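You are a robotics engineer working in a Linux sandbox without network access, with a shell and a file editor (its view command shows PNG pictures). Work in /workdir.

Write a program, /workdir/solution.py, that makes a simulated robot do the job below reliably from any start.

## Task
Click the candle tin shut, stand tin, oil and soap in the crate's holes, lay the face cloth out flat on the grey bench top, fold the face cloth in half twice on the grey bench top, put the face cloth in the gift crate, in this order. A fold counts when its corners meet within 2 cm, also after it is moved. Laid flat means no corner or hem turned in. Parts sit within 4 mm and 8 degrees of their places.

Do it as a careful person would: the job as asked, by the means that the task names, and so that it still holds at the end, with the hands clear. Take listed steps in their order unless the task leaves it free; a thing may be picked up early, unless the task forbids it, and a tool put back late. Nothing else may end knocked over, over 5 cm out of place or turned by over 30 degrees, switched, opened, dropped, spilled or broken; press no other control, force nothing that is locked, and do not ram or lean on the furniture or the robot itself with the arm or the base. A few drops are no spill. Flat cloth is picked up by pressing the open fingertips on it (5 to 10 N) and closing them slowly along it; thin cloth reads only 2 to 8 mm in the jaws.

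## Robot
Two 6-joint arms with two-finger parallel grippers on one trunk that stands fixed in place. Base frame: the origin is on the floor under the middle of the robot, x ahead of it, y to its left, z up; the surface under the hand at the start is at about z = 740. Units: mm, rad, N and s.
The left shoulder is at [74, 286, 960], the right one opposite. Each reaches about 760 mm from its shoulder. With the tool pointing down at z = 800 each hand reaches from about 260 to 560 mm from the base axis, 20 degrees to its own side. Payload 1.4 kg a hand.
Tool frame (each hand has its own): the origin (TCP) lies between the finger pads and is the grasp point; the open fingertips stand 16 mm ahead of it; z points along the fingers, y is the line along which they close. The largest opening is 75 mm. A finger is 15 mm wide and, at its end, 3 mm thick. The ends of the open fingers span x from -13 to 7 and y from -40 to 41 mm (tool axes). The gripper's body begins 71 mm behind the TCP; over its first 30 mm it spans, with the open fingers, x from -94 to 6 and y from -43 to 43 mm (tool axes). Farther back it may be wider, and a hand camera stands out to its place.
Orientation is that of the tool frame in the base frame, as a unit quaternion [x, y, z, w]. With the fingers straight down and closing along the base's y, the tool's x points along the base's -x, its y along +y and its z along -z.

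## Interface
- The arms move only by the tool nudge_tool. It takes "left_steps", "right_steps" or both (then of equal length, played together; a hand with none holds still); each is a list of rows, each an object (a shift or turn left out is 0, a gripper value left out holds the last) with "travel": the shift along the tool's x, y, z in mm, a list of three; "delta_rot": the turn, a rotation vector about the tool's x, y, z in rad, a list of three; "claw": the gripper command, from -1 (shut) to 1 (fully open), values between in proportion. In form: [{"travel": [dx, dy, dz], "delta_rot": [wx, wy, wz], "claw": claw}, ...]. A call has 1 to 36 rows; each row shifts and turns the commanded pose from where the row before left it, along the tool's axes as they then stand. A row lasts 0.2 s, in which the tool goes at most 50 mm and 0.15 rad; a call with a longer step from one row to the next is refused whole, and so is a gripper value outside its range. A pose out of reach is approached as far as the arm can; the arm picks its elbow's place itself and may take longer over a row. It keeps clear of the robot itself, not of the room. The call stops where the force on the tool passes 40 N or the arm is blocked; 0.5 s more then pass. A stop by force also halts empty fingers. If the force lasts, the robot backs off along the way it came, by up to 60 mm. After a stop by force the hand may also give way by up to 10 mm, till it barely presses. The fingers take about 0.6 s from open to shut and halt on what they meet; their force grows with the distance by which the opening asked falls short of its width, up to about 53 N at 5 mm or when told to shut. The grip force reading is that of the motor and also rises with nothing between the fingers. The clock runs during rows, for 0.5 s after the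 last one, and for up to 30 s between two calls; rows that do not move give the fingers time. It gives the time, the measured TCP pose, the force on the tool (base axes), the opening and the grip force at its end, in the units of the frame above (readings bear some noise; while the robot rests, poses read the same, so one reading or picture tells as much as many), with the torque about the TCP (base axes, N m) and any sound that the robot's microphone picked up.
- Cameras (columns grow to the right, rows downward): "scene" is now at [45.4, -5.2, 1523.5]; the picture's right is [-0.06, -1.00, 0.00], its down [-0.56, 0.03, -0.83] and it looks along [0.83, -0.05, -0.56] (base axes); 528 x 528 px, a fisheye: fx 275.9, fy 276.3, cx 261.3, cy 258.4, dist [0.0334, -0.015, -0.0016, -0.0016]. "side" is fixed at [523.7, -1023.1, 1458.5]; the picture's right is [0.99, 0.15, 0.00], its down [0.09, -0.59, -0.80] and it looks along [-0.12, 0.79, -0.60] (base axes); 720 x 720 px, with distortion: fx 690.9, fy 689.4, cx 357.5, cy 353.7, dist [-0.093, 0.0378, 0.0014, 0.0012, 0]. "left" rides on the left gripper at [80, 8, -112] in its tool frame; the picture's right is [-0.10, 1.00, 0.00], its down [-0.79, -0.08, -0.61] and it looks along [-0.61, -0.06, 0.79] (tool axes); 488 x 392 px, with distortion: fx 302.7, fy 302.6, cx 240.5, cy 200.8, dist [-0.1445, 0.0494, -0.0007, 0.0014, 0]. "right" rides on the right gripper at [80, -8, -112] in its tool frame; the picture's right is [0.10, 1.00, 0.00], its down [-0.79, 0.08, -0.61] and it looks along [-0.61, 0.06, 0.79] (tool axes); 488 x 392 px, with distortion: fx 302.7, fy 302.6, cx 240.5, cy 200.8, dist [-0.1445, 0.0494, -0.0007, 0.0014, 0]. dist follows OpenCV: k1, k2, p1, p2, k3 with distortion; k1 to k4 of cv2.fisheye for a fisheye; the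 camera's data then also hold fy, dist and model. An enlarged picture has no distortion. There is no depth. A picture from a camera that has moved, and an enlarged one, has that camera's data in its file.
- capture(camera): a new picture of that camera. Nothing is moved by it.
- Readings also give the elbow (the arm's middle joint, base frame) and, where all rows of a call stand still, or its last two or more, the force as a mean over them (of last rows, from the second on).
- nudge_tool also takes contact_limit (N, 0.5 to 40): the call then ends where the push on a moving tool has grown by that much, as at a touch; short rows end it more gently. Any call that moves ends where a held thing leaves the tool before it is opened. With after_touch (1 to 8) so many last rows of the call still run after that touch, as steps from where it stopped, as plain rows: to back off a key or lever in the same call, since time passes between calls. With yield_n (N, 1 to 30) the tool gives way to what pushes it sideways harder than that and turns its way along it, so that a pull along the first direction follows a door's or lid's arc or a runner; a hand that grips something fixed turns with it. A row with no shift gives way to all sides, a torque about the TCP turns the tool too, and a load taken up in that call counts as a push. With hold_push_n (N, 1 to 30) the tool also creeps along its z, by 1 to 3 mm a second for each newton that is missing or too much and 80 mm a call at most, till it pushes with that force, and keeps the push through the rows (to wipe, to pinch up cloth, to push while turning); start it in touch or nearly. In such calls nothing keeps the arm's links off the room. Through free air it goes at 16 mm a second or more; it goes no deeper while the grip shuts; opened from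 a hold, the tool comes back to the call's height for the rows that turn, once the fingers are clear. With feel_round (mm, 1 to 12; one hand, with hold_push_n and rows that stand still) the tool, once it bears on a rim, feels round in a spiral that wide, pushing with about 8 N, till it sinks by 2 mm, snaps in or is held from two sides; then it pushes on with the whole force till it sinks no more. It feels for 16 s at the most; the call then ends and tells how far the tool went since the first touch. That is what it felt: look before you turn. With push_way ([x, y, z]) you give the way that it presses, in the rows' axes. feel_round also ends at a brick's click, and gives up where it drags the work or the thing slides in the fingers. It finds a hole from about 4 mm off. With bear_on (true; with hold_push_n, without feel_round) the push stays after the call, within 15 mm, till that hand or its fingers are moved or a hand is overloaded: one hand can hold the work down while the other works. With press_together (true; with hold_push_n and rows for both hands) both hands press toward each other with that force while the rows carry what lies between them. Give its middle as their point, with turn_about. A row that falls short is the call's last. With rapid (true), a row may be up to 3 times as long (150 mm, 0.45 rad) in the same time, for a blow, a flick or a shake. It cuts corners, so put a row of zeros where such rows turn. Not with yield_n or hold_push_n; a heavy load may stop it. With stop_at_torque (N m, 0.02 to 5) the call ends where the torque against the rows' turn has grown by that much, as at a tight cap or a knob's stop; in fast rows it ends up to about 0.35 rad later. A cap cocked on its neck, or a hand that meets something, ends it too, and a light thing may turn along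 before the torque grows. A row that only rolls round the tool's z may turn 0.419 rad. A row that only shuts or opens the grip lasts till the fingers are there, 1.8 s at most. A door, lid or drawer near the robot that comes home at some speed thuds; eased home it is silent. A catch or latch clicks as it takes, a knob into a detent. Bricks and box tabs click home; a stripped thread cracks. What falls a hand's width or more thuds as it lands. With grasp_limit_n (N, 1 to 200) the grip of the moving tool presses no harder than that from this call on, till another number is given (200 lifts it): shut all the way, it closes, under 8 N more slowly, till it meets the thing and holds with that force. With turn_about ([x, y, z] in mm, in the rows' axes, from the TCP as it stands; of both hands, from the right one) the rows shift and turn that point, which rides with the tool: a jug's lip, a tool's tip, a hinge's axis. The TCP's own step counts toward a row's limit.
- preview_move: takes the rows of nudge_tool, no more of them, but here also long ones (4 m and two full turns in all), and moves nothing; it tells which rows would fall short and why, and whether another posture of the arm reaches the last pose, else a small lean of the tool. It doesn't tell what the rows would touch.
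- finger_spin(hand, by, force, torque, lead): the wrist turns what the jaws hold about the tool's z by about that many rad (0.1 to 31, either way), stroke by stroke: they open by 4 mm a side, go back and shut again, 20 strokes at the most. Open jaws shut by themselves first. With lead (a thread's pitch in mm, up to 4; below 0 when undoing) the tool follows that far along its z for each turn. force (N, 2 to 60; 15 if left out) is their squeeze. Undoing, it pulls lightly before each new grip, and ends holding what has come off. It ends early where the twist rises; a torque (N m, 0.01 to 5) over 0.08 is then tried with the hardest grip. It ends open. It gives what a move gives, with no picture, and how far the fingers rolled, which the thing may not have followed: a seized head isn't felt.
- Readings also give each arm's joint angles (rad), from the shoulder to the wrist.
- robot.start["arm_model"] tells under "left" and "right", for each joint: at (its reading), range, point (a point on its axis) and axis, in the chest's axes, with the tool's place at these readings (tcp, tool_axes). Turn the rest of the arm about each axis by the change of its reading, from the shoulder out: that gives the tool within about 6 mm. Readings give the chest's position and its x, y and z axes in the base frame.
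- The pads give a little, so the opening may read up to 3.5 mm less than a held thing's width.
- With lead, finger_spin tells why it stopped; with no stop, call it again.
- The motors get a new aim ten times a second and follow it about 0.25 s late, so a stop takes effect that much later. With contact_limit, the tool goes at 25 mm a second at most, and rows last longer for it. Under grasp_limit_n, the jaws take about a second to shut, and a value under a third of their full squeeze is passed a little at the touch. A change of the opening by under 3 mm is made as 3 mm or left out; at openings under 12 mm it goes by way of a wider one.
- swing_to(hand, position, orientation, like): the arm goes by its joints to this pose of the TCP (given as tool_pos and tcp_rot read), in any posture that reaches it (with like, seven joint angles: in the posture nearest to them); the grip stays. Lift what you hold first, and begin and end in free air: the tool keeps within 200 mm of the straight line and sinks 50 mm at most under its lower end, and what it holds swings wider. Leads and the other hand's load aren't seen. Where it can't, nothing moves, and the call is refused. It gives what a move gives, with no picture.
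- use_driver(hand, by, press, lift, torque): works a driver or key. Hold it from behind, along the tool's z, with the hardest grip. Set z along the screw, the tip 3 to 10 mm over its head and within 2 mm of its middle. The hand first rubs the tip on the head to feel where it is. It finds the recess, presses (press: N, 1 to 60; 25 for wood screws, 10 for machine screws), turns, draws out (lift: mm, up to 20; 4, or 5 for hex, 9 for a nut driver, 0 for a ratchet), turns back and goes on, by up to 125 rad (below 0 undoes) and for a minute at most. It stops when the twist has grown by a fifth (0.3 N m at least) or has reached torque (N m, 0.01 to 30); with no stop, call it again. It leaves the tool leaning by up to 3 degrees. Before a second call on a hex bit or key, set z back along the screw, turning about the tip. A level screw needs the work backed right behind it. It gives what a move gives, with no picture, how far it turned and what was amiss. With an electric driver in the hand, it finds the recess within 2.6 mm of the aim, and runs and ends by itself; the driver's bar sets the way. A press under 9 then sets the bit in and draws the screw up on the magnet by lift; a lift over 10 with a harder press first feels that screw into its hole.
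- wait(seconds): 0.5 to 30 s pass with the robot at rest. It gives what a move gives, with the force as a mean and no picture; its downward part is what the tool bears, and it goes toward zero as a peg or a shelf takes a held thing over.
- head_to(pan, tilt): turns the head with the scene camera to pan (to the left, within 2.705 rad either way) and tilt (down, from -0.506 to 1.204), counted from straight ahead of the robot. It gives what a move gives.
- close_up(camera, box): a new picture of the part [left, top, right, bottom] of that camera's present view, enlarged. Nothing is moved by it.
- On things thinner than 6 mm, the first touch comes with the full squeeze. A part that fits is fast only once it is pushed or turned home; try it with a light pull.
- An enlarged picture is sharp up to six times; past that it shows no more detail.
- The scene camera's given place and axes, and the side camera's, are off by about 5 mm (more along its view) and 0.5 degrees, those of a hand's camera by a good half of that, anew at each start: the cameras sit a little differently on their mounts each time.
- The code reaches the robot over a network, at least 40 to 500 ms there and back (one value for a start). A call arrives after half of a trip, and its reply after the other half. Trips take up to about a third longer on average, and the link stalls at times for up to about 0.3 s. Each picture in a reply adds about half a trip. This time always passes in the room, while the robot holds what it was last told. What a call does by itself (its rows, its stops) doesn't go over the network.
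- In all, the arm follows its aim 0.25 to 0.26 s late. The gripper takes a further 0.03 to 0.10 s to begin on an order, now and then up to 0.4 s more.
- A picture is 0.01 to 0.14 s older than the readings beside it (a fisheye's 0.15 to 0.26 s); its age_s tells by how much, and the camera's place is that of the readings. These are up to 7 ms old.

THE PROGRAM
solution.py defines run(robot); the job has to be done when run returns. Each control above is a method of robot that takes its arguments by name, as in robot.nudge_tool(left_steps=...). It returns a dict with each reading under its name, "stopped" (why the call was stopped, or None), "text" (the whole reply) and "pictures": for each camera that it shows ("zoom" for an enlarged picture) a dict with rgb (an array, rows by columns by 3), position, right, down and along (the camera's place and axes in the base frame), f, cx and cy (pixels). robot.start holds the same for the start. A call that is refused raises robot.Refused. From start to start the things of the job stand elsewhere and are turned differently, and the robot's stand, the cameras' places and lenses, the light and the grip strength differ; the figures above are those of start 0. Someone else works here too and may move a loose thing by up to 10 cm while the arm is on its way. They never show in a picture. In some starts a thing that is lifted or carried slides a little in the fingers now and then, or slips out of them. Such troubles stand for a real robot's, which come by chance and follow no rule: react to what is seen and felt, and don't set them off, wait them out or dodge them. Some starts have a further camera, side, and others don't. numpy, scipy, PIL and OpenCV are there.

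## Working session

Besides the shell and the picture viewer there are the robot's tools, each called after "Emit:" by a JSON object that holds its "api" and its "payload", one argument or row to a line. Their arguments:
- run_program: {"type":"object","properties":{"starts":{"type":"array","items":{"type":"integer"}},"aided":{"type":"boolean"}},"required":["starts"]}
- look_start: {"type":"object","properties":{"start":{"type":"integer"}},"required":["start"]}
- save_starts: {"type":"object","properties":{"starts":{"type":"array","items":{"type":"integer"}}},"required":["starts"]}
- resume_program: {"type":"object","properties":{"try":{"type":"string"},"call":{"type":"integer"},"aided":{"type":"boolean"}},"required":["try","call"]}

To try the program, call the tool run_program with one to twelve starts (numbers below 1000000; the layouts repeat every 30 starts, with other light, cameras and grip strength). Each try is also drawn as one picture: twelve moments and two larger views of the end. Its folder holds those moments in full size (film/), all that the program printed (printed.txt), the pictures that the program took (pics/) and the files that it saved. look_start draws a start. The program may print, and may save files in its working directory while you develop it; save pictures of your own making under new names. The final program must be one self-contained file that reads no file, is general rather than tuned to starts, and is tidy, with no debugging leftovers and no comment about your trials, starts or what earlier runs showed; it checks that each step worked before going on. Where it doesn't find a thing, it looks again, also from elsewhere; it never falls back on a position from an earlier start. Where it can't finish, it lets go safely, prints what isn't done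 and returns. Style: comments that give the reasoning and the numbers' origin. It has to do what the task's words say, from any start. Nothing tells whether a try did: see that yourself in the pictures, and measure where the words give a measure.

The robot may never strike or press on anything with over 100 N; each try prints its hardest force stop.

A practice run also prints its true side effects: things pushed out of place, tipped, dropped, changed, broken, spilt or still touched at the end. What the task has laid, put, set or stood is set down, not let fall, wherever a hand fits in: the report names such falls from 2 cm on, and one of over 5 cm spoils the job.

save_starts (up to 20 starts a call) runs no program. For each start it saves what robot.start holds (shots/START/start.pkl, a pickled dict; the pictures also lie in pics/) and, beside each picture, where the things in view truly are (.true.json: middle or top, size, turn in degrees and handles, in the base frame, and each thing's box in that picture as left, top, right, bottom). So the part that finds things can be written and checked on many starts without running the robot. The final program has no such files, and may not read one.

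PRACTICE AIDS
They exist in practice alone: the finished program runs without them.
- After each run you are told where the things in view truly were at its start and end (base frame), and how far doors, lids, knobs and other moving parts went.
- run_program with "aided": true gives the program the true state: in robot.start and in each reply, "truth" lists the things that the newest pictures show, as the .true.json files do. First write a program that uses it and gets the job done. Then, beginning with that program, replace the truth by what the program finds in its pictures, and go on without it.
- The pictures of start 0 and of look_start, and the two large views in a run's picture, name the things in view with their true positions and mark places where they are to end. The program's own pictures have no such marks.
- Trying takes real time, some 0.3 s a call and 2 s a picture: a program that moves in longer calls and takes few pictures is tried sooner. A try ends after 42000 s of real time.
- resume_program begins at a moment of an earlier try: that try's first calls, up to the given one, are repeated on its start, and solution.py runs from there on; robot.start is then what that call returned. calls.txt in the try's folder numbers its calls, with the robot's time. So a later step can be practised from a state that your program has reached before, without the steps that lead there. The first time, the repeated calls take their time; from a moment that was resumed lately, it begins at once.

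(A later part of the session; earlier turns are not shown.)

```bash
cd /workdir; cat src/55*; cat src/60*
```

```text
# -------------------------------------------------------- seeing the cloth
CLOTH = 296.0                       # the length of its side, measured lying flat
LAYER = 6.0                         # how much each layer adds to a stack's height

# A corner of the outline: its place, the directions of the two edges that leave it (the cloth lies
# anticlockwise of the first), their angle, how much it looks like a real one, and where it is on the rim.
Corner = namedtuple("Corner", "xy first second angle merit index")


def fitted_line(points):
    centre = points.mean(0)
    return centre, np.linalg.svd(points - centre, full_matrices=False)[2][0]


def crossing(a, b):
    return a[0] + a[1] * cross2(b[0] - a[0], b[1]) / (cross2(a[1], b[1]) + 1e-9)


def cloth_mask(view):
    """The cloth's pixels; they end where its colour has fallen to half."""
    pink = view.mask("pink") & view.over_bench(120)
    found, labels = blobs(cv2.morphologyEx(pink.astype(np.uint8), cv2.MORPH_OPEN, np.ones((3, 3))))
    if not found or found[0][0] < 60:
        raise Trouble("the cloth is not to be seen")
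    pink, strength = labels == found[0][2], view.tones[1]
    nearby = cv2.dilate(np.minimum(strength, np.median(strength[pink])) * pink, np.ones((5, 5)))
    found, labels = blobs(pink & (strength > 0.5 * nearby))
    return labels == found[0][2]


def border(mask):
    """The smoothed outline of a mask's largest part."""
    contours = cv2.findContours(mask.astype(np.uint8), cv2.RETR_EXTERNAL, cv2.CHAIN_APPROX_NONE)[0]
    return gaussian_filter1d(max(contours, key=len)[:, 0].astype(float), 1.5, axis=0, mode="wrap")


class Outline:
    """The cloth in plan, for a stack of so many layers. `rim` runs anticlockwise round it, a point
    every 2 mm. Its foot lies where the picture's outline, cast on its bottom and on its top, overlaps."""

    def __init__(self, view, layers=1, floor=TABLE):
        self.view, self.mask = view, cloth_mask(view)
        contour = border(self.mask)
        self.whole = view.within(contour, 2).all()
        casts = [view.on_level(contour, floor + z)[:, :2] for z in (1, layers * LAYER - 1)]
        low = casts[0].min(0) - 5
        shape = np.ceil(np.minimum(casts[0].max(0) + 5 - low, 1000) * 2).astype(int)[::-1]
        foot, top = [cv2.fillPoly(np.zeros(shape, np.uint8), [np.int32((cast - low) * 16)], 1, shift=3) for cast in casts]
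        rim = border(foot & top) / 2 + low
        twice = cross2(rim, np.roll(rim, -1, 0))
        self.area = abs(twice.sum()) / 2
        self.centre = twice @ (rim + np.roll(rim, -1, 0)) / (3 * twice.sum())
        self.rim = along_loop(rim if twice.sum() > 0 else rim[::-1], 2.0)[0]

    def solids(self):
        """Boxes round five slices of it: a low skirt each, and a core as high as a loose heap."""
        _, size, yaw = cv2.minAreaRect(self.rim.astype(np.float32))
        frame = standing(self.centre, np.radians(yaw + 90 * (size[1] > size[0])))
        x, y, _ = apply(inv(frame), at_height(self.rim, TABLE)).T
        cuts, boxes = np.linspace(x.min(), x.max(), 6), []
        for low, high in zip(cuts, cuts[1:]):
            across = y[(x >= low - 1) & (x <= high + 1)]
            boxes.append(solid(frame, (low, high), (across.min(), across.max()), (0, 16)))
            if np.ptp(across) > 36:
                boxes.append(solid(frame, np.clip((low, high), cuts[0] + 15, cuts[-1] - 15),
                                   (across.min() + 15, across.max() - 15), (0, 45)))
        return boxes

    def along(self, first, last):
        return self.rim[np.arange(first, last + 1) % len(self.rim)]

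    @cached_property
    def relief(self):
        """How fast the shade changes within the cloth (a share per mm); zero where it lies flat."""
        scale = self.view.scale(at_height(self.centre, TABLE))
        inner = (depth_in(self.mask) > 3 * scale).astype(np.float32)
        shade = np.log(self.view.tones[2] + 0.05)
        shade = cv2.GaussianBlur(shade * inner, (0, 0), 2 * scale) / (cv2.GaussianBlur(inner, (0, 0), 2 * scale) + 1e-6)
        return np.hypot(*np.gradient(shade)) * scale * (depth_in(self.mask) > 5 * scale)

    def roughness(self, xy, radius):
        around = xy + np.concatenate([ring(r, 0, n=24)[:, :2] for r in np.arange(3, radius, 3)])
        return np.percentile(self.view.sample(self.relief, self.view.pixels(at_height(around, TABLE + LAYER))), 95)

    @cached_property
    def corners(self):
        """A real corner is pointed, has straight edges, and mostly lies flat; a fold's end is round."""
        ahead, behind = np.roll(self.rim, -11, 0) - self.rim, np.roll(self.rim, 11, 0) - self.rim
        bend = wrap(bearing(ahead) - bearing(-behind))
        peaks = (bend > 0.6) & (bend >= np.max([np.roll(bend, k) for k in range(-10, 11)], 0))
        found = []
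        for i in np.nonzero(peaks)[0]:
            sides = [self.along(i + 4, i + 20), self.along(i - 20, i - 4)[::-1]]
            lines = [fitted_line(side) for side in sides]
            first, second = [way * np.sign(way @ (side[-1] - side[0])) for (_, way), side in zip(lines, sides)]
            angle, apex = (bearing(second) - bearing(first)) % (2 * np.pi), crossing(*lines)
            near = self.along(i - 6, i + 6)
            point = near[np.argmin(near @ unit(first + second))]
            blunt = norm(apex - point) * np.sin(angle / 2)
            wavy = max(cross2(side - centre, way).std() for side, (centre, way) in zip(sides, lines))
            rough = self.roughness(point + 30 * unit(first + second), 28)
            merit = norm(point - self.centre) / 60 - blunt / 3 - wavy / 2 - min(rough / 0.03, 1) - 4 * max(angle - 1.7, 0)
            found.append(Corner(point + 1.5 * unit(apex - point), first, second, angle, merit, i))
            DEBUG.setdefault("feat", {})[i] = (blunt, wavy, rough)  #D
        return found

    @cached_property
    def quad(self):
        """Where on the rim its four outermost corners are, anticlockwise."""
        yaw = np.radians(cv2.minAreaRect(self.rim.astype(np.float32))[2])
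        return np.argmax(heading(yaw + np.pi / 4 + np.arange(4) * np.pi / 2) @ self.rim.T, 1)

    def edge(self, first, last):
        """The rim between two of its points."""
        return self.along(first, first + (last - first) % len(self.rim))

    @cached_property
    def edges(self):
        return [self.edge(a, b) for a, b in zip(self.quad, np.roll(self.quad, -1))]

    @cached_property
    def sides(self):
        return np.array([norm(edge[-1] - edge[0]) for edge in self.edges])

    def lies_flat(self, slack=14):
        """A corner or hem turned in, or a pleat, would shorten a side or cost area."""
        points = self.rim[self.quad]
        square = [any(norm(c.xy - p) < 8 and abs(c.angle - np.pi / 2) < 0.3 for c in self.corners) for p in points]
        return (self.whole and all(square) and self.area > 0.96 * CLOTH ** 2 and self.sides.min() > CLOTH - slack
                and abs(norm(points[0] - points[2]) - norm(points[1] - points[3])) < 2 * slack)


def look_at_cloth(rig, layers=1, floor=TABLE):
    """The cloth's outline, with both arms out of the way."""
    rig.park()
    rig.note(rig.robot.wait(seconds=0.5))
    rough = Outline(rig.overview())
    low, high = rough.rim.min(0), rough.rim.max(0)
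    outline = Outline(rig.close_view(at_height((low + high) / 2, TABLE), norm(rough.rim - (low + high) / 2).max() + 45),
                      layers, floor)
    rig.cloth = outline.solids()
    show_cloth(rig, outline)  #D
    return outline


def lying_corner(view, guess, ahead, aside, top=LAYER):
    """Where a corner that lies on the bench is, within 25 mm of a guess. `ahead` and `aside` point out
    of the cloth across its two edges, and `top` is its thickness. A hidden edge stays as guessed."""
    mask, corner, steps = cloth_mask(view), np.array(guess, float), np.arange(-25, 25, 0.5)
    for out, along in ((ahead, aside), (aside, ahead)) * 2:
        # An edge that faces the camera shows its foot against the bench, one that faces away its top.
        z = TABLE + (1.0 if (view.eye[:2] - corner) @ out > 0 else top)
        across = corner - np.arange(6, 34, 3)[:, None, None] * along + steps[:, None] * out
        pixels = view.pixels(at_height(across, z))
        cloth = view.sample(mask, pixels) > 0.5
        bench = (view.sample(view.screened, pixels) == 0) & view.within(pixels) & ~cloth
        ends = [np.nonzero(row)[0][-1] for row in cloth if row.any()]
        ends = [k for k, row in zip(ends, bench[cloth.any(1)]) if row[k + 1:k + 7].sum() == 6]
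        if len(ends) >= 3:
            corner += out * np.percentile(steps[ends], 70)      # of staggered layers, the outermost
    return corner


def top_corner(view, envelope, ahead, aside, top):
    """The corner of a stack's top layer, which lies `top` above the bench and up to 40 mm within
    the corner of the whole stack. It is evenly lit, and shades what lies beside it."""
    shade, corner, steps = np.log(view.rgb[..., 0] + 8), np.array(envelope, float), np.arange(-40, 14, 0.25)
    for (out, along), first in zip(((ahead, aside), (aside, ahead)) * 2, (30, 12, 7, 7)):
        corner += out * ((envelope - corner) @ out)
        across = corner - np.arange(first, first + 14)[:, None, None] * along + steps[:, None] * out
        profile = gaussian_filter1d(np.median(view.sample(shade, view.pixels(at_height(across, TABLE + top))), 0), 1.5)
        drops = np.nonzero(profile[:-8] - profile[8:] > 0.05)[0]
        if len(drops):
            corner += out * steps[drops[0] + 7]
    return corner


def overhead(rig, arm, point, beside):
    """The pose that puts a hand's camera as nearly straight above a point as the arm reaches, with
    the point showing above the fingertips, and how far off the vertical that is; or None."""
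    rng, n = np.random.default_rng(5), 12000
    way, off = bearing(point - arm_base(arm.side)), 260 * rng.uniform(0, 1, n) ** 2
    R = tool(way + rng.uniform(-2.1, 2.1, n), rng.uniform(-0.6, 0.5, n), rng.uniform(-0.8, 0.8, n))
    T = pose(point + at_height(-off[:, None] * heading(way), 230) - R @ arm.mount[:3, 3], R)
    across, down, along = apply(inv(T @ arm.mount), [point])[:, 0].T
    good = (abs(across / along) < 0.4) & (abs(down / along + 0.36) < 0.07) & (arm.slack(T) > 0.1)
    T, off = T[good], off[good]
    for k in np.argsort(off / 15 + abs(arm.joints(T) - arm.joints(arm.T)).max(-1))[:80]:
        if rig.room(arm, T[k], None, beside) > 20:
            return T[k], off[k]
    return None, np.inf


def look_down(rig, points):
    """The hand cameras' views of a point for each given arm. From straight above, no layer hides
    one that sticks out beneath it, and their heights don't matter."""
    goals = {arm: arm.rest for arm in rig.arms}
    for arm, point in points.items():
        goals[arm], off = overhead(rig, arm, point, goals[rig.other(arm)])
        log("look down", arm.name, off)  #D
        if goals[arm] is None:
            raise Trouble("no hand can look at the cloth's corner")
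    rig.travel(goals)
    return [rig.hand_close_view(arm, point, 115) for arm, point in points.items()]


# ------------------------------------------------------ carrying the cloth
# Most work on the cloth is one kind of move: pinch it, lift it, and draw it down onto a site.
# The pinches ride in a frame whose x points from them to the cloth's body.

# Its place in that frame, at the start and once the cloth hangs, the hand's possible orientations
# in it (each with a cost), and the opening to begin with: 30 mm gathers one layer, 60 mm all.
Pinch = namedtuple("Pinch", "at spread grips opening")
Hold = namedtuple("Hold", "pinch R")
HOVER = 75.0
GRIPPED = 1.2                       # empty jaws read under 1 mm, cloth 2 mm or more
RELEASE = 30.0                      # an opening that frees four layers
QUARTER = np.pi / 2


def closing_along(line, cost=0.0):
    return [(tool(line + QUARTER), cost), (tool(line - QUARTER), cost)]


def fingertips(T):
    return T[..., :3, 3] + FINGERTIP * T[..., :3, 2]


def reaching(arm, tips, R, free=1.0, swing=0.0, step=0.04):
    """Poses with the fingertips at `tips`, swung outward from the orientation R as the reach needs
    (else by `swing`), and their cost, which is infinite out of reach. Unless `free`, the jaws stay level."""
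    hinge, jaws = at_height(heading(bearing(tips - arm_base(arm.side)) - np.pi / 2), 0), R[..., 1]
    level = jaws * (jaws * hinge).sum(-1, keepdims=True)
    swings = np.arange(-0.32, 1.3, step)
    R = rotmat(unit(level + np.asarray(free)[..., None] * (hinge - level))[..., None, :] * swings[:, None]) @ R[..., None, :, :]
    T = pose(tips[..., None, :] - FINGERTIP * R[..., 2] + 6 * abs(R[..., 2:, 0]) * UP, R)      # the tip is 12 mm wide
    lowest = apply(T, [(100, 0, -105), (-94, 45, -56), (-94, -45, -56)])[..., 2].min(-1)     # camera and body
    cost = np.where((arm.slack(T) > 0.1) & (lowest > TABLE + 18), abs(swings - np.asarray(swing)[..., None]), np.inf)
    return np.take_along_axis(T, cost.argmin(-1)[..., None, None, None], -3)[..., 0, :, :], cost.min(-1)


def stations(frame, rows):
    """Poses from rows of x, height, yaw and the angle by which the fingers point towards +x."""
    x, height, yaw, over = np.array([tuple(row) + (0, 0)[:4 - len(row)] for row in rows], float).T
    return frame[..., None, :, :] @ pose(np.c_[x, 0 * x, height], turn(2, yaw) @ turn(1, -over))


def course(start, lift, site, lay):
    """Frames in small steps up from the start and down onto the site, and how many lead up to over the site."""
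    keys = np.concatenate([stations(start, lift), stations(site, lay)])
    pieces = [between(A, B, int(rows_needed(A, B, 22)) + 1) for A, B in zip(keys, keys[1:])]
    return np.concatenate(pieces), sum(map(len, pieces[:len(lift)]))


def holding(arm, frames, at, R, free=1.0, swing=0.0, step=0.04):
    """The poses and costs of a hand that rides in the frames."""
    tips = (frames @ np.concatenate([at_height(at, 0), np.ones(np.shape(at)[:-1] + (1,))], -1)[..., None])[..., :3, 0]
    swing = swing * np.minimum((tips[..., 2] - TABLE) / 250, 1)
    return reaching(arm, tips, frames[..., :3, :3] @ R, free, swing, step)


def downward(arms):
    """Straight down in the tools' axes, as a way to push. Two hands share one."""
    return unit(-sum(arm.T[2, :3] for arm in arms)).tolist()


def closing(arms):
    """Gripper commands that shut the fingers slowly, by 5 mm a row."""
    return [claw_for(w) for w in np.r_[np.arange(max(arm.opening for arm in arms) - 5, 8, -5), 0]]


def free_sites(rig, footprint, run, count=900, clearance=22):
    """Frames on the bench in which the points of `footprint` lie on it, clear of its edges, of
    the things and of the robot's shoulder plate, which would hide them. `run` are points that the
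    hanging cloth passes."""
    rng, n = np.random.default_rng(2), 40000
    sites = rig.bench @ pose(at_height(rng.uniform(-BENCH, BENCH, (n, 2)), 0), turn(2, rng.uniform(-np.pi, np.pi, n)))
    sites = sites[np.min([norm(sites[:, :2, 3] - arm_base(side)[:2]) for side in (1, -1)], 0) < 720]
    for points, edge in ((footprint, 14), (run, -25)):
        sites = sites[(BENCH - abs(apply(inv(rig.bench) @ sites, at_height(points, 0))[..., :2])).min((1, 2)) > edge]
    for points, plate in ((footprint, 45), (run, 25)):
        spots = apply(sites, at_height(np.vstack([points, along_loop(np.array(points, float), 30)[0]]), 10))
        sites = sites[((distance(spots + 120 * UP, OWN_BODY) > plate)
                       & (distance(spots, [rig.wall()]) > 22) & (distance(spots, rig.things()) > clearance)).all(-1)]
    return sites[:count]


class Carry:
    """A planned move of the cloth: which hand holds where, and the poses that it goes through."""

    def __init__(self, rig, holds, start, lift, site, lay, swing=0.0):
        self.rig, self.holds, self.start, self.site = rig, holds, start, site
        self.frames, self.top = course(start, [(0, 8)] + lift, site, lay)
        progress = np.clip(np.arange(len(self.frames)) / self.top, 0, 1)[:, None]
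        free = np.maximum.accumulate(np.clip((self.frames[:, 2, 3] - TABLE - 15) / 60, 0, 1))
        self.tracks, self.down, self.feasible = {}, {}, True
        for arm, (pinch, R) in holds.items():
            at = pinch.at + progress ** 3 * np.subtract(pinch.spread, pinch.at)
            self.tracks[arm], cost = holding(arm, self.frames, at, R, free, swing)
            # Hands that lean towards each other come in from their own sides.
            at = pinch.at - np.outer([40, 15, 0], R[:2, 2])
            self.down[arm], reach = holding(arm, stations(start, [(0, HOVER), (0, 35), (0, 0)]), at, R,
                                            np.array([1, 0.3, 0]))
            self.feasible &= np.isfinite(cost.sum() + reach.sum())

    def clear(self):
        """Whether the arms keep clear of everything but the bench and the crate's floor."""
        rig = self.rig
        solids = [s for s in rig.things() if s[-1] > TABLE + CRATE.FLOOR + 1] + [rig.wall()]
        ways = {arm: np.concatenate([self.down[arm], self.tracks[arm][::2], self.tracks[arm][-1:]]) for arm in self.holds}
        for arm, way in ways.items():
            other = rig.other(arm)
            beside = ways.get(other, np.broadcast_to(other.rest, way.shape))
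            for part, opening in ((slice(3), self.holds[arm].pinch.opening), (slice(3, None), 36.0)):
                if rig.room(arm, way[part], opening, beside[part], solids).min() < 7:
                    return False
        return True

    def pinch(self):
        """Presses the open fingertips on the cloth and closes them along it, as the task says.
        A miss is tried again, a little wider and firmer."""
        rig, arms = self.rig, list(self.holds)
        for attempt in range(3):
            opening = min(self.holds[arms[0]].pinch.opening + 5 * attempt, WIDE_OPEN)
            push = dict(hold_push_n=(8 if opening < 50 else 9) + attempt)
            rig.move({arm: [self.down[arm][1], shifted(self.down[arm][2], UP * (5 + opening / 7))] for arm in arms},
                     16, opening)
            trace(rig, "down")  #D
            settle = 5 if opening < 50 else 8
            for _ in range(4):      # cloth that slips under a fingertip may end the call early
                if not rig.still(arms, [None] * settle + closing(arms), push_way=downward(arms), **push)["stopped"]:
                    break
                settle = 0
            for arm in arms:  #D
                log("pinch", attempt, opening, arm.name, fmt(arm.T), "off", fingertips(arm.T) - fingertips(self.down[arm][2]), "w", arm.opening, arm.force)  #D
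            arms = [arm for arm in arms if arm.opening < GRIPPED]
            if not arms:
                return
            rig.move({arm: shifted(arm.T, UP * 15) for arm in arms}, 10)
        raise Trouble("the cloth could not be pinched")

    def follow(self, first, last):
        """Goes along a part of the tracks; after a stop, on from the nearest pose. Cloth that one
        hand loses early is put back, so that it keeps its shape."""
        for _ in range(4):
            stopped = self.rig.move({arm: track[first:last] for arm, track in self.tracks.items()}, 30)
            first += np.argmin(sum(norm(track[first:last, :3, 3] - arm.T[:3, 3]) for arm, track in self.tracks.items()))
            lost = [arm.opening < GRIPPED for arm in self.holds]
            if any(lost) and first < self.top:
                self.rig.move({arm: track[first::-1] for arm, track in self.tracks.items()}, 30)
            if all(lost) or any(lost) and first < self.top:
                raise Trouble("the cloth slipped out")
            if not stopped:
                return
        raise Trouble("the cloth could not be carried on")

    def let_go(self, drift=(0, 0, 0), opening=36.0):
        """Opens the fingers while they drift on, apart and up, which draws out what the pinches had gathered."""
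        rig, tracks = self.rig, {}
        for arm in self.holds:
            outward = unit(arm.T[:3, 3] - rig.other(arm).T[:3, 3]) * (1, 1, 0) * (len(self.holds) - 1)
            by = np.array(drift) @ [self.site[:3, 0], outward, UP] + UP * abs(arm.T[2, 1]) * opening / 2
            keys = [arm.T]
            for tips in fingertips(arm.T) + np.array([by, by + 20 * UP, by + HOVER * UP + 20 * outward]):
                T, cost = reaching(arm, tips, keys[-1][:3, :3])
                keys.append(shifted(T, tips - fingertips(T)) if cost < 0.35 else keys[-1])
            tracks[arm] = np.concatenate([between(A, B, n) for A, B, n in zip(keys, keys[1:], (6, 3, 4))])
        rig.play(tracks, [claw_for(w) for w in np.linspace(max(arm.opening for arm in tracks) + 5, opening, 5)])

    def run(self, release, aim=None):
        """`aim` is asked over the site by how much each hand's way down has to be shifted."""
        self.rig.travel({arm: self.down[arm][0] if arm in self.holds else arm.rest for arm in self.rig.arms},
                        max(hold.pinch.opening for hold in self.holds.values()))
        try:
            self.pinch()
            trace(self.rig, "pinched")  #D
            self.follow(0, 5)       # a poor pinch fails on the first centimetres
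            if aim:
                self.follow(5, self.top)
                trace(self.rig, "hung")  #D
                ramp = np.clip((np.arange(len(self.frames)) + 1 - self.top) / 3, 0, 1)[:, None]
                self.tracks = {arm: shifted(self.tracks[arm], ramp * at_height(by, 0)) for arm, by in aim().items()}
            self.follow(self.top if aim else 5, None)
            trace(self.rig, "laid")  #D
        except Trouble:
            self.let_go()
            raise
        self.let_go(*release)


def plan_carry(rig, start, pinches, lift, sites, costs, lay, swing=0.0):
    """The cheapest clear Carry, or None. `lift` is its way up from the frame `start`, `lay` its way
    down onto one of the sites, each of which has a cost of its own."""
    near, far = stations(start, [(0, 0), lift[-1]]), stations(sites, [lay[0], lay[-1]])
    plans = []
    for arms in permutations(rig.arms, len(pinches)):
        choices = []
        for arm, pinch in zip(arms, pinches):
            options = []
            for R, penalty in pinch.grips:
                first = holding(arm, near, pinch.at, R, np.array([0, 1]), swing)[1]
                if np.isfinite(first.sum()):
                    last = holding(arm, far, pinch.spread, R, 1.0, swing, 0.16)[1]
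                    options.append((Hold(pinch, R), penalty + first[0] + last @ (0.3, 1)))
            choices.append(options)
        for chosen in product(*choices):
            total = costs + sum(cost for _, cost in chosen)
            if len(arms) == 2:      # the left hand stays on the left, or nearly
                left = np.sign(arms[0].side * pinches[0].at[1])
                across = np.minimum(left * sites[:, 1, 1], left * start[1, 1])
                total = total + np.where(across < -0.35, np.inf, np.maximum(-across, 0))
            best = np.argsort(total)[:np.isfinite(total).sum()]
            plans += [(total[i], dict(zip(arms, [hold for hold, _ in chosen])), sites[i])
                      for i in best[[k * k for k in range(10) if k * k < len(best)]]]
    for total, holds, site in sorted(plans, key=lambda plan: plan[0])[:60]:
        carry = Carry(rig, holds, start, lift, site, lay, swing)
        if carry.feasible and carry.clear():
            carry.cost = total
            return carry


class Scoop(Carry):
    """A move of the folded cloth, held by its faces. A pinch from above rolls its layers against
    each other; here the hand leans far over and its lower finger slides under the edge instead."""

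    def __init__(self, rig, arm, R, start, opening, lean, slide):
        self.rig, self.arm, self.R, self.start, self.opening = rig, arm, R, start, opening
        self.holds = {arm: None}
        self.gape = (opening / 2 + 3) * heading(lean)       # from the lower fingertip to midway between both
        self.way_in = self.riding(stations(start, [tuple(tip + self.gape) + (0, lean)
                                                   for tip in np.array([(-30, 70), (-14, 6), (slide, 0)])]))
        self.shut = (slide + self.gape[0], self.gape[1], 0, lean)

    def riding(self, frames):
        T = frames @ pose(-FINGERTIP * self.R[:, 2], self.R)
        return shifted(T, 6 * abs(T[..., 2:3, 0]) * UP)      # the tip is 12 mm wide

    def lead(self, lift, site, lay):
        """Plans the way on from the grip."""
        self.frames, self.top = course(self.start, lift, site, lay)
        self.site, self.tracks = site, {self.arm: self.riding(self.frames)}
        return self

    def way_out(self, T):
        back = np.sign(0.1 - T[:3, 2] @ self.site[:3, 0]) * self.site[:3, 0]
        return shifted(T, np.array([0 * UP, 22 * back + 14 * UP, 40 * back + 60 * UP]))

    def ways(self):
        track = self.tracks[self.arm]
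        return (self.way_in, self.opening), (track[::2], 8.0), (self.way_out(track[-1]), RELEASE)

    def slack(self):
        return min(self.arm.slack(way).min() for way, _ in self.ways())

    def clear(self):
        rig, arm = self.rig, self.arm
        for way, opening in self.ways():
            hand = arm.hand(opening)
            if (rig.room(arm, way, opening, rig.other(arm).rest, rig.things() + [rig.wall()]).min() < 3
                    or gap(moved_spheres(way, hand[hand[:, 2] < -20]), rig.furniture()).min() < 3):
                return False
        return True

    def pinch(self):
        """The finger shoves the strip until its edge buckles up. Two layers read 5 to 9 mm in the
        jaws, the top one alone 3 to 4.5: then the hand backs out and goes in deeper."""
        rig, arm = self.rig, self.arm
        rig.travel({arm: self.way_in[0], rig.other(arm): rig.other(arm).rest}, self.opening)
        way = (self.way_in[2] - self.way_in[1])[:3, 3] * (1, 1, 0)
        for deeper in (0, 22):
            rig.move({arm: self.way_in[1]}, 16)
            by = way + deeper * unit(way)
            trace(rig, "down")  #D
            rig.play({arm: np.concatenate([[arm.T] * 6, between(arm.T, shifted(arm.T, by), int(norm(by) / 4.5))])},
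                     hold_push_n=2.0, push_way=downward([arm]))
            trace(rig, "slid")  #D
            rig.still([arm], closing([arm]))
            trace(rig, "shut")  #D
            if arm.opening > 4.7:
                return
            rig.still([arm], [claw_for(self.opening), None])
        raise Trouble("the cloth's edge could not be taken up")

    def let_go(self):
        """Opens the fingers and draws them out backward."""
        arm, way = self.arm, self.way_out(self.arm.T)
        track = np.concatenate([[arm.T] * 4] + [between(A, B, 4) for A, B in zip(way, way[1:])])
        self.rig.play({arm: track}, [claw_for(w) for w in np.linspace(min(arm.opening + 5, RELEASE), RELEASE, 4)])


def plan_scoop(rig, start, sites, lift, lay, opening, lean, slide):
    """The clear Scoop that keeps its joints the farthest from their stops, or None."""
    plans = []
    for arm, way, tilt in product(rig.arms, (QUARTER, -QUARTER), (-0.2, 0, 0.25, 0.5, 0.75)):
        def scoop():
            return Scoop(rig, arm, tool(way, tilt), start, opening, lean, slide)
        if arm.slack(scoop().way_in).min() > 0.08:
            for site in sites:
                plan = scoop().lead([scoop().shut] + lift, site, lay)
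                plan.cost = 0.3 * abs(tilt) - min(plan.slack(), 0.4)
                plans += [plan] * int(plan.slack() > 0.08)
    return next((plan for plan in sorted(plans, key=lambda plan: plan.cost) if plan.clear()), None)


def cheapest(plans):
    return min(filter(None, plans), key=lambda carry: carry.cost, default=None)


def stroke(rig, spot, by, level, push=2.5):
    """Slides the top layer, which lies `level` above the bench, with the tips of the shut fingers."""
    tips = at_height([spot, spot, spot + by, spot + by], TABLE + level + np.array([55, 3, 3, 55]))
    plans = []
    for arm, swerve in product(rig.arms, np.arange(-1.6, 1.7, 0.4)):
        way, cost = reaching(arm, tips, tool(bearing(tips[0] - arm_base(arm.side)) + swerve))
        if np.isfinite(cost.sum()) and rig.room(arm, way, 0.0, rig.other(arm).rest, rig.things() + [rig.wall()]).min() > 4:
            plans.append((cost[1] + 0.1 * abs(swerve) + norm(arm.T[:3, 3] - tips[0]) / 3000, arm, way))
    if not plans:
        raise Trouble("no hand can stroke the cloth there")
    _, arm, way = min(plans, key=lambda plan: plan[0])
    rig.travel({arm: way[0]}, 0.0)
    rig.move({arm: way[1]}, 16)
    end = shifted(arm.T, at_height(by, 0))
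    track = np.concatenate([[arm.T] * 4, between(arm.T, end, int(norm(by) / 4) + 2), [end]])
    rig.play({arm: track}, hold_push_n=push, push_way=downward([arm]))
    log("stroke", arm.name, "by", by, "went", fingertips(arm.T) - tips[1], arm.force)  #D
    rig.move({arm: [shifted(arm.T, UP * 15), way[3]]}, 15)
```

```bash
cd /workdir; cat src/65*
```

```text
# ---------------------------------------------------- laying the cloth flat
SQUARE = [(-15, -150), (285, -150), (285, 150), (-15, 150)]        # the flat cloth, from its held hem
INSET = 13.0            # a pinch this far from a hem has its outer finger on the bench beside it
UNROLL = ((12, 3, 4),)  # the drift with which such a pinch is let go
APART = ((0, 14, 0),)


def pair_costs(rig, frames, free):
    """What it costs the two hands to hold a hem that runs through each frame."""
    return sum(np.min([holding(arm, frames, (0, 132 * arm.side), R, free, 0.0, 0.08)[1] for R, _ in closing_along(0)], 0)
               for arm in rig.arms)


def flat_sites(rig):
    """Places for the flat cloth, and their costs: those of folding it there, away from the robot."""
    sites = free_sites(rig, SQUARE, [(350, -150), (350, 150)], 3000)
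    frames = np.array([sites @ pose([135, 0, 0], turn(2, k * QUARTER)) for k in range(4)])
    frames = frames[np.argmax(frames[..., 0, 0], 0), np.arange(len(sites))]
    costs = pair_costs(rig, frames @ pose([-125, 0, 0]), 0.0) + pair_costs(rig, frames @ pose([115, 0, 0]), 1.0)
    costs += 3 * abs(yaw_of(frames) + 0.1) + norm(frames[:, :2, 3] - (400, 180)) / 60
    best = np.argsort(costs)[:min(np.isfinite(costs).sum(), 700)]
    if not len(best):
        raise Trouble("there is no room on the bench for the cloth within both hands' reach")
    return sites[best], costs[best]


def corner_spot(corner, hem, reach):
    """Where to pinch a corner, next to its edge `hem`, with fingertips that stand within `reach`."""
    inward = np.array([-hem[1], hem[0]]) * (1 if hem is corner.first else -1)
    if corner.angle < 1.1:          # a narrow tip is simply taken between the fingers
        return corner.xy + (reach + 8) * hem + 12 * inward
    return corner.xy + reach * (hem / np.tan(min(corner.angle, 2.0) / 2) + inward)


def hem_pairs(outline):
    """Pairs of corners with what may be a hem between them, each with its merit. One of them may
    be turned under: that still opens the cloth far enough to show a better hem."""
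    pairs = []
    for a, b in permutations(outline.corners, 2):
        length, edge = norm(b.xy - a.xy), outline.edge(a.index, b.index)
        bow = abs(cross2(edge - a.xy, unit(b.xy - a.xy))).max()
        if CLOTH - 90 < length < CLOTH + 15 and bow < 38:
            merit = np.clip(sorted((a.merit, b.merit)), -1, 2.5) @ (0.6, 0.4)
            if outline.area > 0.8 * CLOTH ** 2:
                merit -= abs(a.angle - QUARTER) + abs(b.angle - QUARTER)
            pairs.append((merit - bow / 25 - max(CLOTH - 15 - length, 0) / 50, a, b))
    return pairs


def plan_hem_lay(rig, outline, a, b, sites, costs, across=0.2):
    """Both hands take a hem by its corners, let the cloth hang and draw it out over the bench."""
    opening = 38.0 if outline.area > 0.8 * CLOTH ** 2 else 33.0
    spots = [corner_spot(a, a.first, opening / 2 + 5), corner_spot(b, b.second, opening / 2 + 5)]
    start = standing(np.mean(spots, 0), bearing(spots[1] - spots[0]) + QUARTER)
    half = norm(spots[1] - spots[0]) / 2
    # The ridge that a pinch raises takes some cloth; wrinkles in the hem give some back.
    wide = half - 8 + np.clip((CLOTH - norm(b.xy - a.xy)) / 2, 0, 6)
    grips = closing_along(0) + closing_along(QUARTER, across)       # it buckles badly on the bias
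    pinches = [Pinch((0, side * half), (0, side * wide), grips, opening) for side in (1, -1)]
    # The hands travel farther than they sink, so that the cloth is drawn taut behind them.
    lay = [(325, 330), (320, 285), (265, 240), (185, 160), (110, 82), (55, 30), (22, 10), (0, 2)]
    return plan_carry(rig, start, pinches, [(5, 40), (60, 180), (90, 320)],
                      sites, costs + 0.5 * (sites[:, 0, 0] > 0), lay, 0.6)


def plan_turn_over(rig, a, b, sites, costs):
    """Takes a hem of the open cloth and lays it out upside down. The hem's flap then lies on top,
    where it unrolls by itself, and the next hem to be taken is the other one."""
    start = edge_frame(a.xy, b.xy) @ pose([INSET, 0, 0])
    half = norm(b.xy - a.xy) / 2 - 16
    pinches = [Pinch((0, side * half), (0, side * (half + 2)), closing_along(0), 36.0) for side in (1, -1)]
    lay = [(-315, 320), (-310, 275), (-255, 230), (-178, 155), (-105, 82), (-52, 36), (-20, 20), (0, 14)]
    sites = sites @ pose([29, 0, 0], turn(2, np.pi))
    swerve = abs(wrap(yaw_of(sites) - yaw_of(start)))
    return plan_carry(rig, start, pinches, [(5, 40), (50, 180), (60, 315)], sites, costs + 0.5 * swerve, lay, 0.3)


def plan_corner_lay(rig, corner, home, askew, clearance=22):
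    """One hand lets the cloth hang from a corner. Drawn out sideways from there it lies doubled
    along its diagonal, as a triangle with two hems free."""
    inward = unit(corner.first + corner.second)
    start = standing(corner.xy + 29 * inward, bearing(inward))
    grips = closing_along(QUARTER, askew) + closing_along(QUARTER / 2, 0.5) + closing_along(-QUARTER / 2, 0.5)
    plans = []
    for side in (1, -1):        # the side of the track on which the triangle's apex comes to lie
        sites = free_sites(rig, [(-20, 0), (255, 125 * side), (385, -135 * side)], [(440, -70), (440, 70)], 3000, clearance)
        costs = norm(apply(sites, [(200, 0, 0)])[:, 0, :2] - home) / 100 + 1 - side * sites[:, :2, 1] @ unit(home)
        best, yaw = np.argsort(costs)[:200], -side * QUARTER
        lay = [(420, 410, yaw), (420, 350, yaw), (330, 220, yaw), (220, 110, 0.9 * yaw), (100, 35, 0.7 * yaw), (0, 8, 0.5 * yaw)]
        plans.append(plan_carry(rig, start, [Pinch((0, 0), (0, 0), grips, 36.0)],
                                [(5, 40), (60, 200), (100, 400)], sites[best], costs[best], lay))
    return cheapest(plans)


def smooth_corners(rig, outline):
    """Strokes the ends of the shortest hem apart, where pinches have left it wrinkled."""
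    k = np.argmin(outline.sides)
    points = np.roll(outline.rim[outline.quad], -k, 0)
    for corner, other, beyond in (points[[0, 1, 3]], points[[1, 0, 2]]):
        out = unit(corner - other)
        stroke(rig, corner - 14 * out + 12 * unit(beyond - corner), out * ((CLOTH - outline.sides[k]) / 2 + 4), LAYER)


def lay_flat(rig, rng):
    """Lays the cloth out again and again until it is seen to lie flat: by a hem if one shows, else
    by a corner. A little chance in the choice keeps it from repeating a move that leads nowhere."""
    sites, costs = flat_sites(rig)
    home, last, stuck, area = apply(sites[0], (135, 0, 0))[:2], np.zeros(2), 0, 0.0
    smoothed = missed = False
    for _ in range(16):
        outline = look_at_cloth(rig)
        if outline.lies_flat():
            return outline
        budget()  #D
        smoothed = not smoothed and outline.lies_flat(40)
        stuck = stuck + 1 if abs(outline.area - area) < 0.08 * CLOTH ** 2 else 0
        area, carry = outline.area, None
        try:
            if smoothed:
                smooth_corners(rig, outline)
                continue
            opened, drift = area > 0.8 * CLOTH ** 2, APART
            pairs = [(merit + rng.normal(0, 0.1 + 0.2 * min(stuck, 2)) - 2 * (norm((a.xy + b.xy) / 2 - last) < 90), a, b)
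                     for merit, a, b in hem_pairs(outline)]
            for merit, a, b in sorted(pairs, key=lambda pair: -pair[0])[:4]:
                if carry is None and opened and merit > -1.3:
                    carry = plan_turn_over(rig, a, b, sites, costs)
                    drift = UNROLL if carry else drift
                    log("turn over", a.xy, b.xy, merit, bool(carry))  #D
                if carry is None and merit > -1.3 and (stuck < 2 or opened):
                    carry = plan_hem_lay(rig, outline, a, b, sites, costs)
                    log("hem", a.xy, b.xy, merit, bool(carry))  #D
            # Hung from any point, the cloth's lowest point is a real corner: so the far end comes next.
            for corner in sorted(outline.corners, key=lambda c: rng.normal(0, 0.2) - c.merit + 2 * (norm(c.xy - last) < 60))[:5]:
                if carry is None:
                    carry, stuck = plan_corner_lay(rig, corner, home, 1.0 * missed), 0
                    log("corner", corner.xy, corner.merit, bool(carry))  #D
            if carry is None:
                break
            log_carry(carry)  #D
            carry.run(drift)
            last, missed = carry.site[:2, 3], False
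        except Trouble as trouble:
            log("trouble", trouble)  #D
            missed = not missed
    raise Trouble("the cloth would not lie flat")


# -------------------------------------------------------- folding the cloth

def middle_of(edge):
    return edge[np.argmin(abs(norm(edge - edge[0]) - norm(edge - edge[-1])))]


def tilted_along(line):
    """Grips whose jaws close along a line, at several tilts; the carry keeps the one it begins with."""
    return [(tool(line + way, tilt), 0.4 * abs(tilt)) for way in (QUARTER, -QUARTER) for tilt in (0, 0.25, 0.5, 0.7)]


def edge_frame(left, right):
    return standing((left + right) / 2, bearing(left - right) - QUARTER)


def near_first(outline):
    """The four corners, anticlockwise from the left end of the edge that is nearest to the robot."""
    return np.roll(outline.rim[outline.quad], -np.argmin([middle_of(edge)[0] for edge in outline.edges]), 0)


def plan_first_fold(rig, corners, drag, aside):
    """Draws the cloth so far towards the robot, then lifts its near hem over to the far one, in an
    arc so low that it drags no more. Held 60 mm high, the hem reaches 22 mm less far."""
    a, b, c, d = corners
    half = norm(a - b) / 2 - 16
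    pinches = [Pinch((0, y * half), (0, y * (half - 2)), tilted_along(0), 36.0) for y in (1, -1)]
    lift = [(0, 30), (min(22 - drag, 0), 60)] if drag else [(22, 30)]
    lift += [(62 - drag, 75), (110 - drag, 90)]
    return plan_carry(rig, edge_frame(a, b) @ pose([INSET, 0, 0]), pinches, lift,
                      (edge_frame(d, c) @ pose([-60 - drag, aside, 0]))[None], np.zeros(1), [(-62, 74), (-22, 43), (0, 18)])


def fold_once(rig, outline, aside=-8.5):
    """Both hands carry the near hem over to the far one. The pinch drags the cloth by a varying
    amount, so each hand looks at its far corner just before the layers touch; after that they
    cling together. Gives the four corners: right below, right above, left above, left below."""
    a, b, c, d = corners = near_first(outline)
    axes = ahead, left = edge_frame(d, c)[:2, :2].T
    # The second fold needs the strip's middle within about 450 mm, and all of it on the bench.
    room = min((apply(inv(rig.bench), at_height([a + d, b + c], 0) / 2)[:, 0].min() + BENCH[0] - 30)
               / (ahead @ rig.bench[:2, 0]), (c + d)[0] / 2 - 75 - 450)
    drags = [drag for drag in np.arange(min(room, 130), 25, -25)] + [0]
    carry, drag = next(((carry, drag) for drag in drags for carry in [plan_first_fold(rig, corners, drag, aside)] if carry),
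                       (None, 0))
    if carry is None:
        raise Trouble("the hands cannot fold the cloth where it lies")
    log("drag", drag)  #D
    below = {arm: corner - (11 + drag) * ahead for arm, corner in zip(rig.arms, (d, c))}

    def aim():
        misses = []
        for arm in rig.arms:
            view = rig.hand_view(arm)
            below[arm] = lying_corner(view, below[arm], ahead, arm.side * left)
            save_view(rig, view, "f1_hand", corner=below[arm], u=ahead, w=arm.side * left)  #D
            # The unrolled corner comes to lie 44 mm ahead of the fingertips.
            misses.append(axes @ (below[arm] - fingertips(carry.tracks[arm][-1])[:2]) - (44, -aside))
        misses = np.array(misses)
        misses[:, 1] = misses[:, 1].mean()      # the hem does not stretch
        log("aim", misses.ravel())  #D
        return dict(zip(rig.arms, misses @ axes))

    watch(rig, carry, "f1", edge_frame(d, c) @ pose([-drag, 0, 0]), (a, b, c, d))  #D
    carry.run(UNROLL, aim)
    pairs = []
    for arm, view in zip(rig.arms, look_down(rig, {arm: at_height(xy, TABLE + 12) for arm, xy in below.items()})):
        out = np.array([ahead, arm.side * left])
        envelope = lying_corner(view, below[arm], *out, 14)
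        above = top_corner(view, envelope, *out, 14)
        # Where the lower layer does not stick out, it lies where it was seen before.
        hidden = out @ (envelope - above) < 3
        pairs.append([above, envelope + (hidden * np.minimum(out @ (below[arm] - envelope), 0)) @ out])
        save_view(rig, view, "f1_down", corner=below[arm], u=out[0], w=out[1], found=pairs[-1], envelope=envelope)  #D
    return np.array(pairs[1][::-1] + pairs[0])


def plan_second_fold(rig, corners, inside=72.0, slide=37.0):
    """Plans to carry the strip's left end over to the right one."""
    taken, other = corners[2:].mean(0), corners[:2].mean(0)
    span = norm(other - taken) - 25
    start = standing(taken, bearing(other - taken))
    start = start @ pose([((corners[2:] - taken) @ start[:2, 0]).min(), -inside, 0])
    for back in (0.6, 0.4, 0.2, 0.02):       # leaning back at the end, as far as the arm reaches
        plan = plan_scoop(rig, start, [start @ pose([span, 0, 0])], *turning_over(span, back), 44.0, 1.05, slide)
        if plan:
            plan.rows = turning_over(span, back)
            plan.back = back  #D
            return plan
    raise Trouble("no hand can fold the cloth again where it lies")


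def turning_over(span, back):
    """The rows that lift a scooped edge, from 20 mm within it, and that lay it down upside down."""
    return ([(20, 26, 0, 1.05), (0.16 * span, 55, 0, 0.75), (0.32 * span, 88, 0, 0.2), (0.52 * span, 105, 0, -0.5 * back)],
            [(-0.28 * span, 86, 0, -back), (-0.1 * span, 52, 0, -back), (0, 28, 0, -back)])


def fold_again(rig, outline, corners):
    """The finger shoves the strip before it gets under, so it is drawn taut again, and where its
    other end then lies tells how much of it is within the jaws. Gives where the corners should be."""
    scoop = plan_second_fold(rig, corners)
    arm, start = scoop.arm, scoop.start
    axes = ahead, outward = start[:2, :2].T
    before = lying_corner(outline.view, (corners[:2] @ axes.T).max(0) @ axes, ahead, outward, 2 * LAYER)
    watch(rig, scoop, "f2", standing(corners[0], yaw_of(start)))  #D
    try:
        scoop.pinch()
        rig.move({arm: scoop.riding(stations(start, [(8, 24, 0, 1.05)]))}, 8, rest=1)
        trace(rig, "taut")  #D
        view = rig.close_view(at_height(before - 60 * ahead, TABLE), 150)
        shove = lying_corner(view, before - 18 * ahead, ahead, outward, 2 * LAYER) - before
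        save_view(rig, view, "f2_head", corner=before + shove, before=before, u=ahead, w=outward)  #D
        still = corners[:2] + shove
        within = (fingertips(arm.T)[:2] - shove - corners[3]) @ ahead
        # The inner layer has the shorter way round the fold, and comes out 18 mm longer.
        inner = (axes @ (corners[2] - corners[3]) * (-1, 1) + (18, -2)) @ axes
        top = still.mean(0) - inner / 2
        log("within", within, "shove", axes @ shove, "inner", axes @ inner)  #D
        lift, lay = scoop.rows
        site = standing(top - (within + 4) * ahead + ((start[:2, 3] - corners[3]) @ outward) * outward, yaw_of(start))
        scoop.lead(lift, site, lay).follow(0, None)
        trace(rig, "laid")  #D
    finally:
        scoop.let_go()
    return np.vstack([still, top + inner, top]), axes


def plan_stow(rig, corner, along, across, sites, offset=55.0, inset=55.0, floor=TABLE):
    """One wide pinch next to the open corner takes all four layers; they are drawn out diagonally
    onto a site. `along` and `across` point from that corner into the stack, and the jaws close `along`."""
    spot = corner + offset * along + inset * across
    start = standing(spot, bearing(along + across), floor + 12)
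    middle = apply(inv(start), at_height(corner + 75 * (along + across), floor + 12))
    sites = sites @ pose(np.zeros(3), turn(2, QUARTER / 2)) @ pose(-middle)
    pinch = Pinch((0, 0), (0, 0), tilted_along(bearing(along) - yaw_of(start)), WIDE_OPEN)
    lay = [(65, 190), (65, 112), (56, 80), (34, 50), (12, 30), (0, 18)]
    return plan_carry(rig, start, [pinch], [(0, 40), (10, 180)], sites, 0.2 * abs(wrap(yaw_of(sites) - yaw_of(start))), lay)
```

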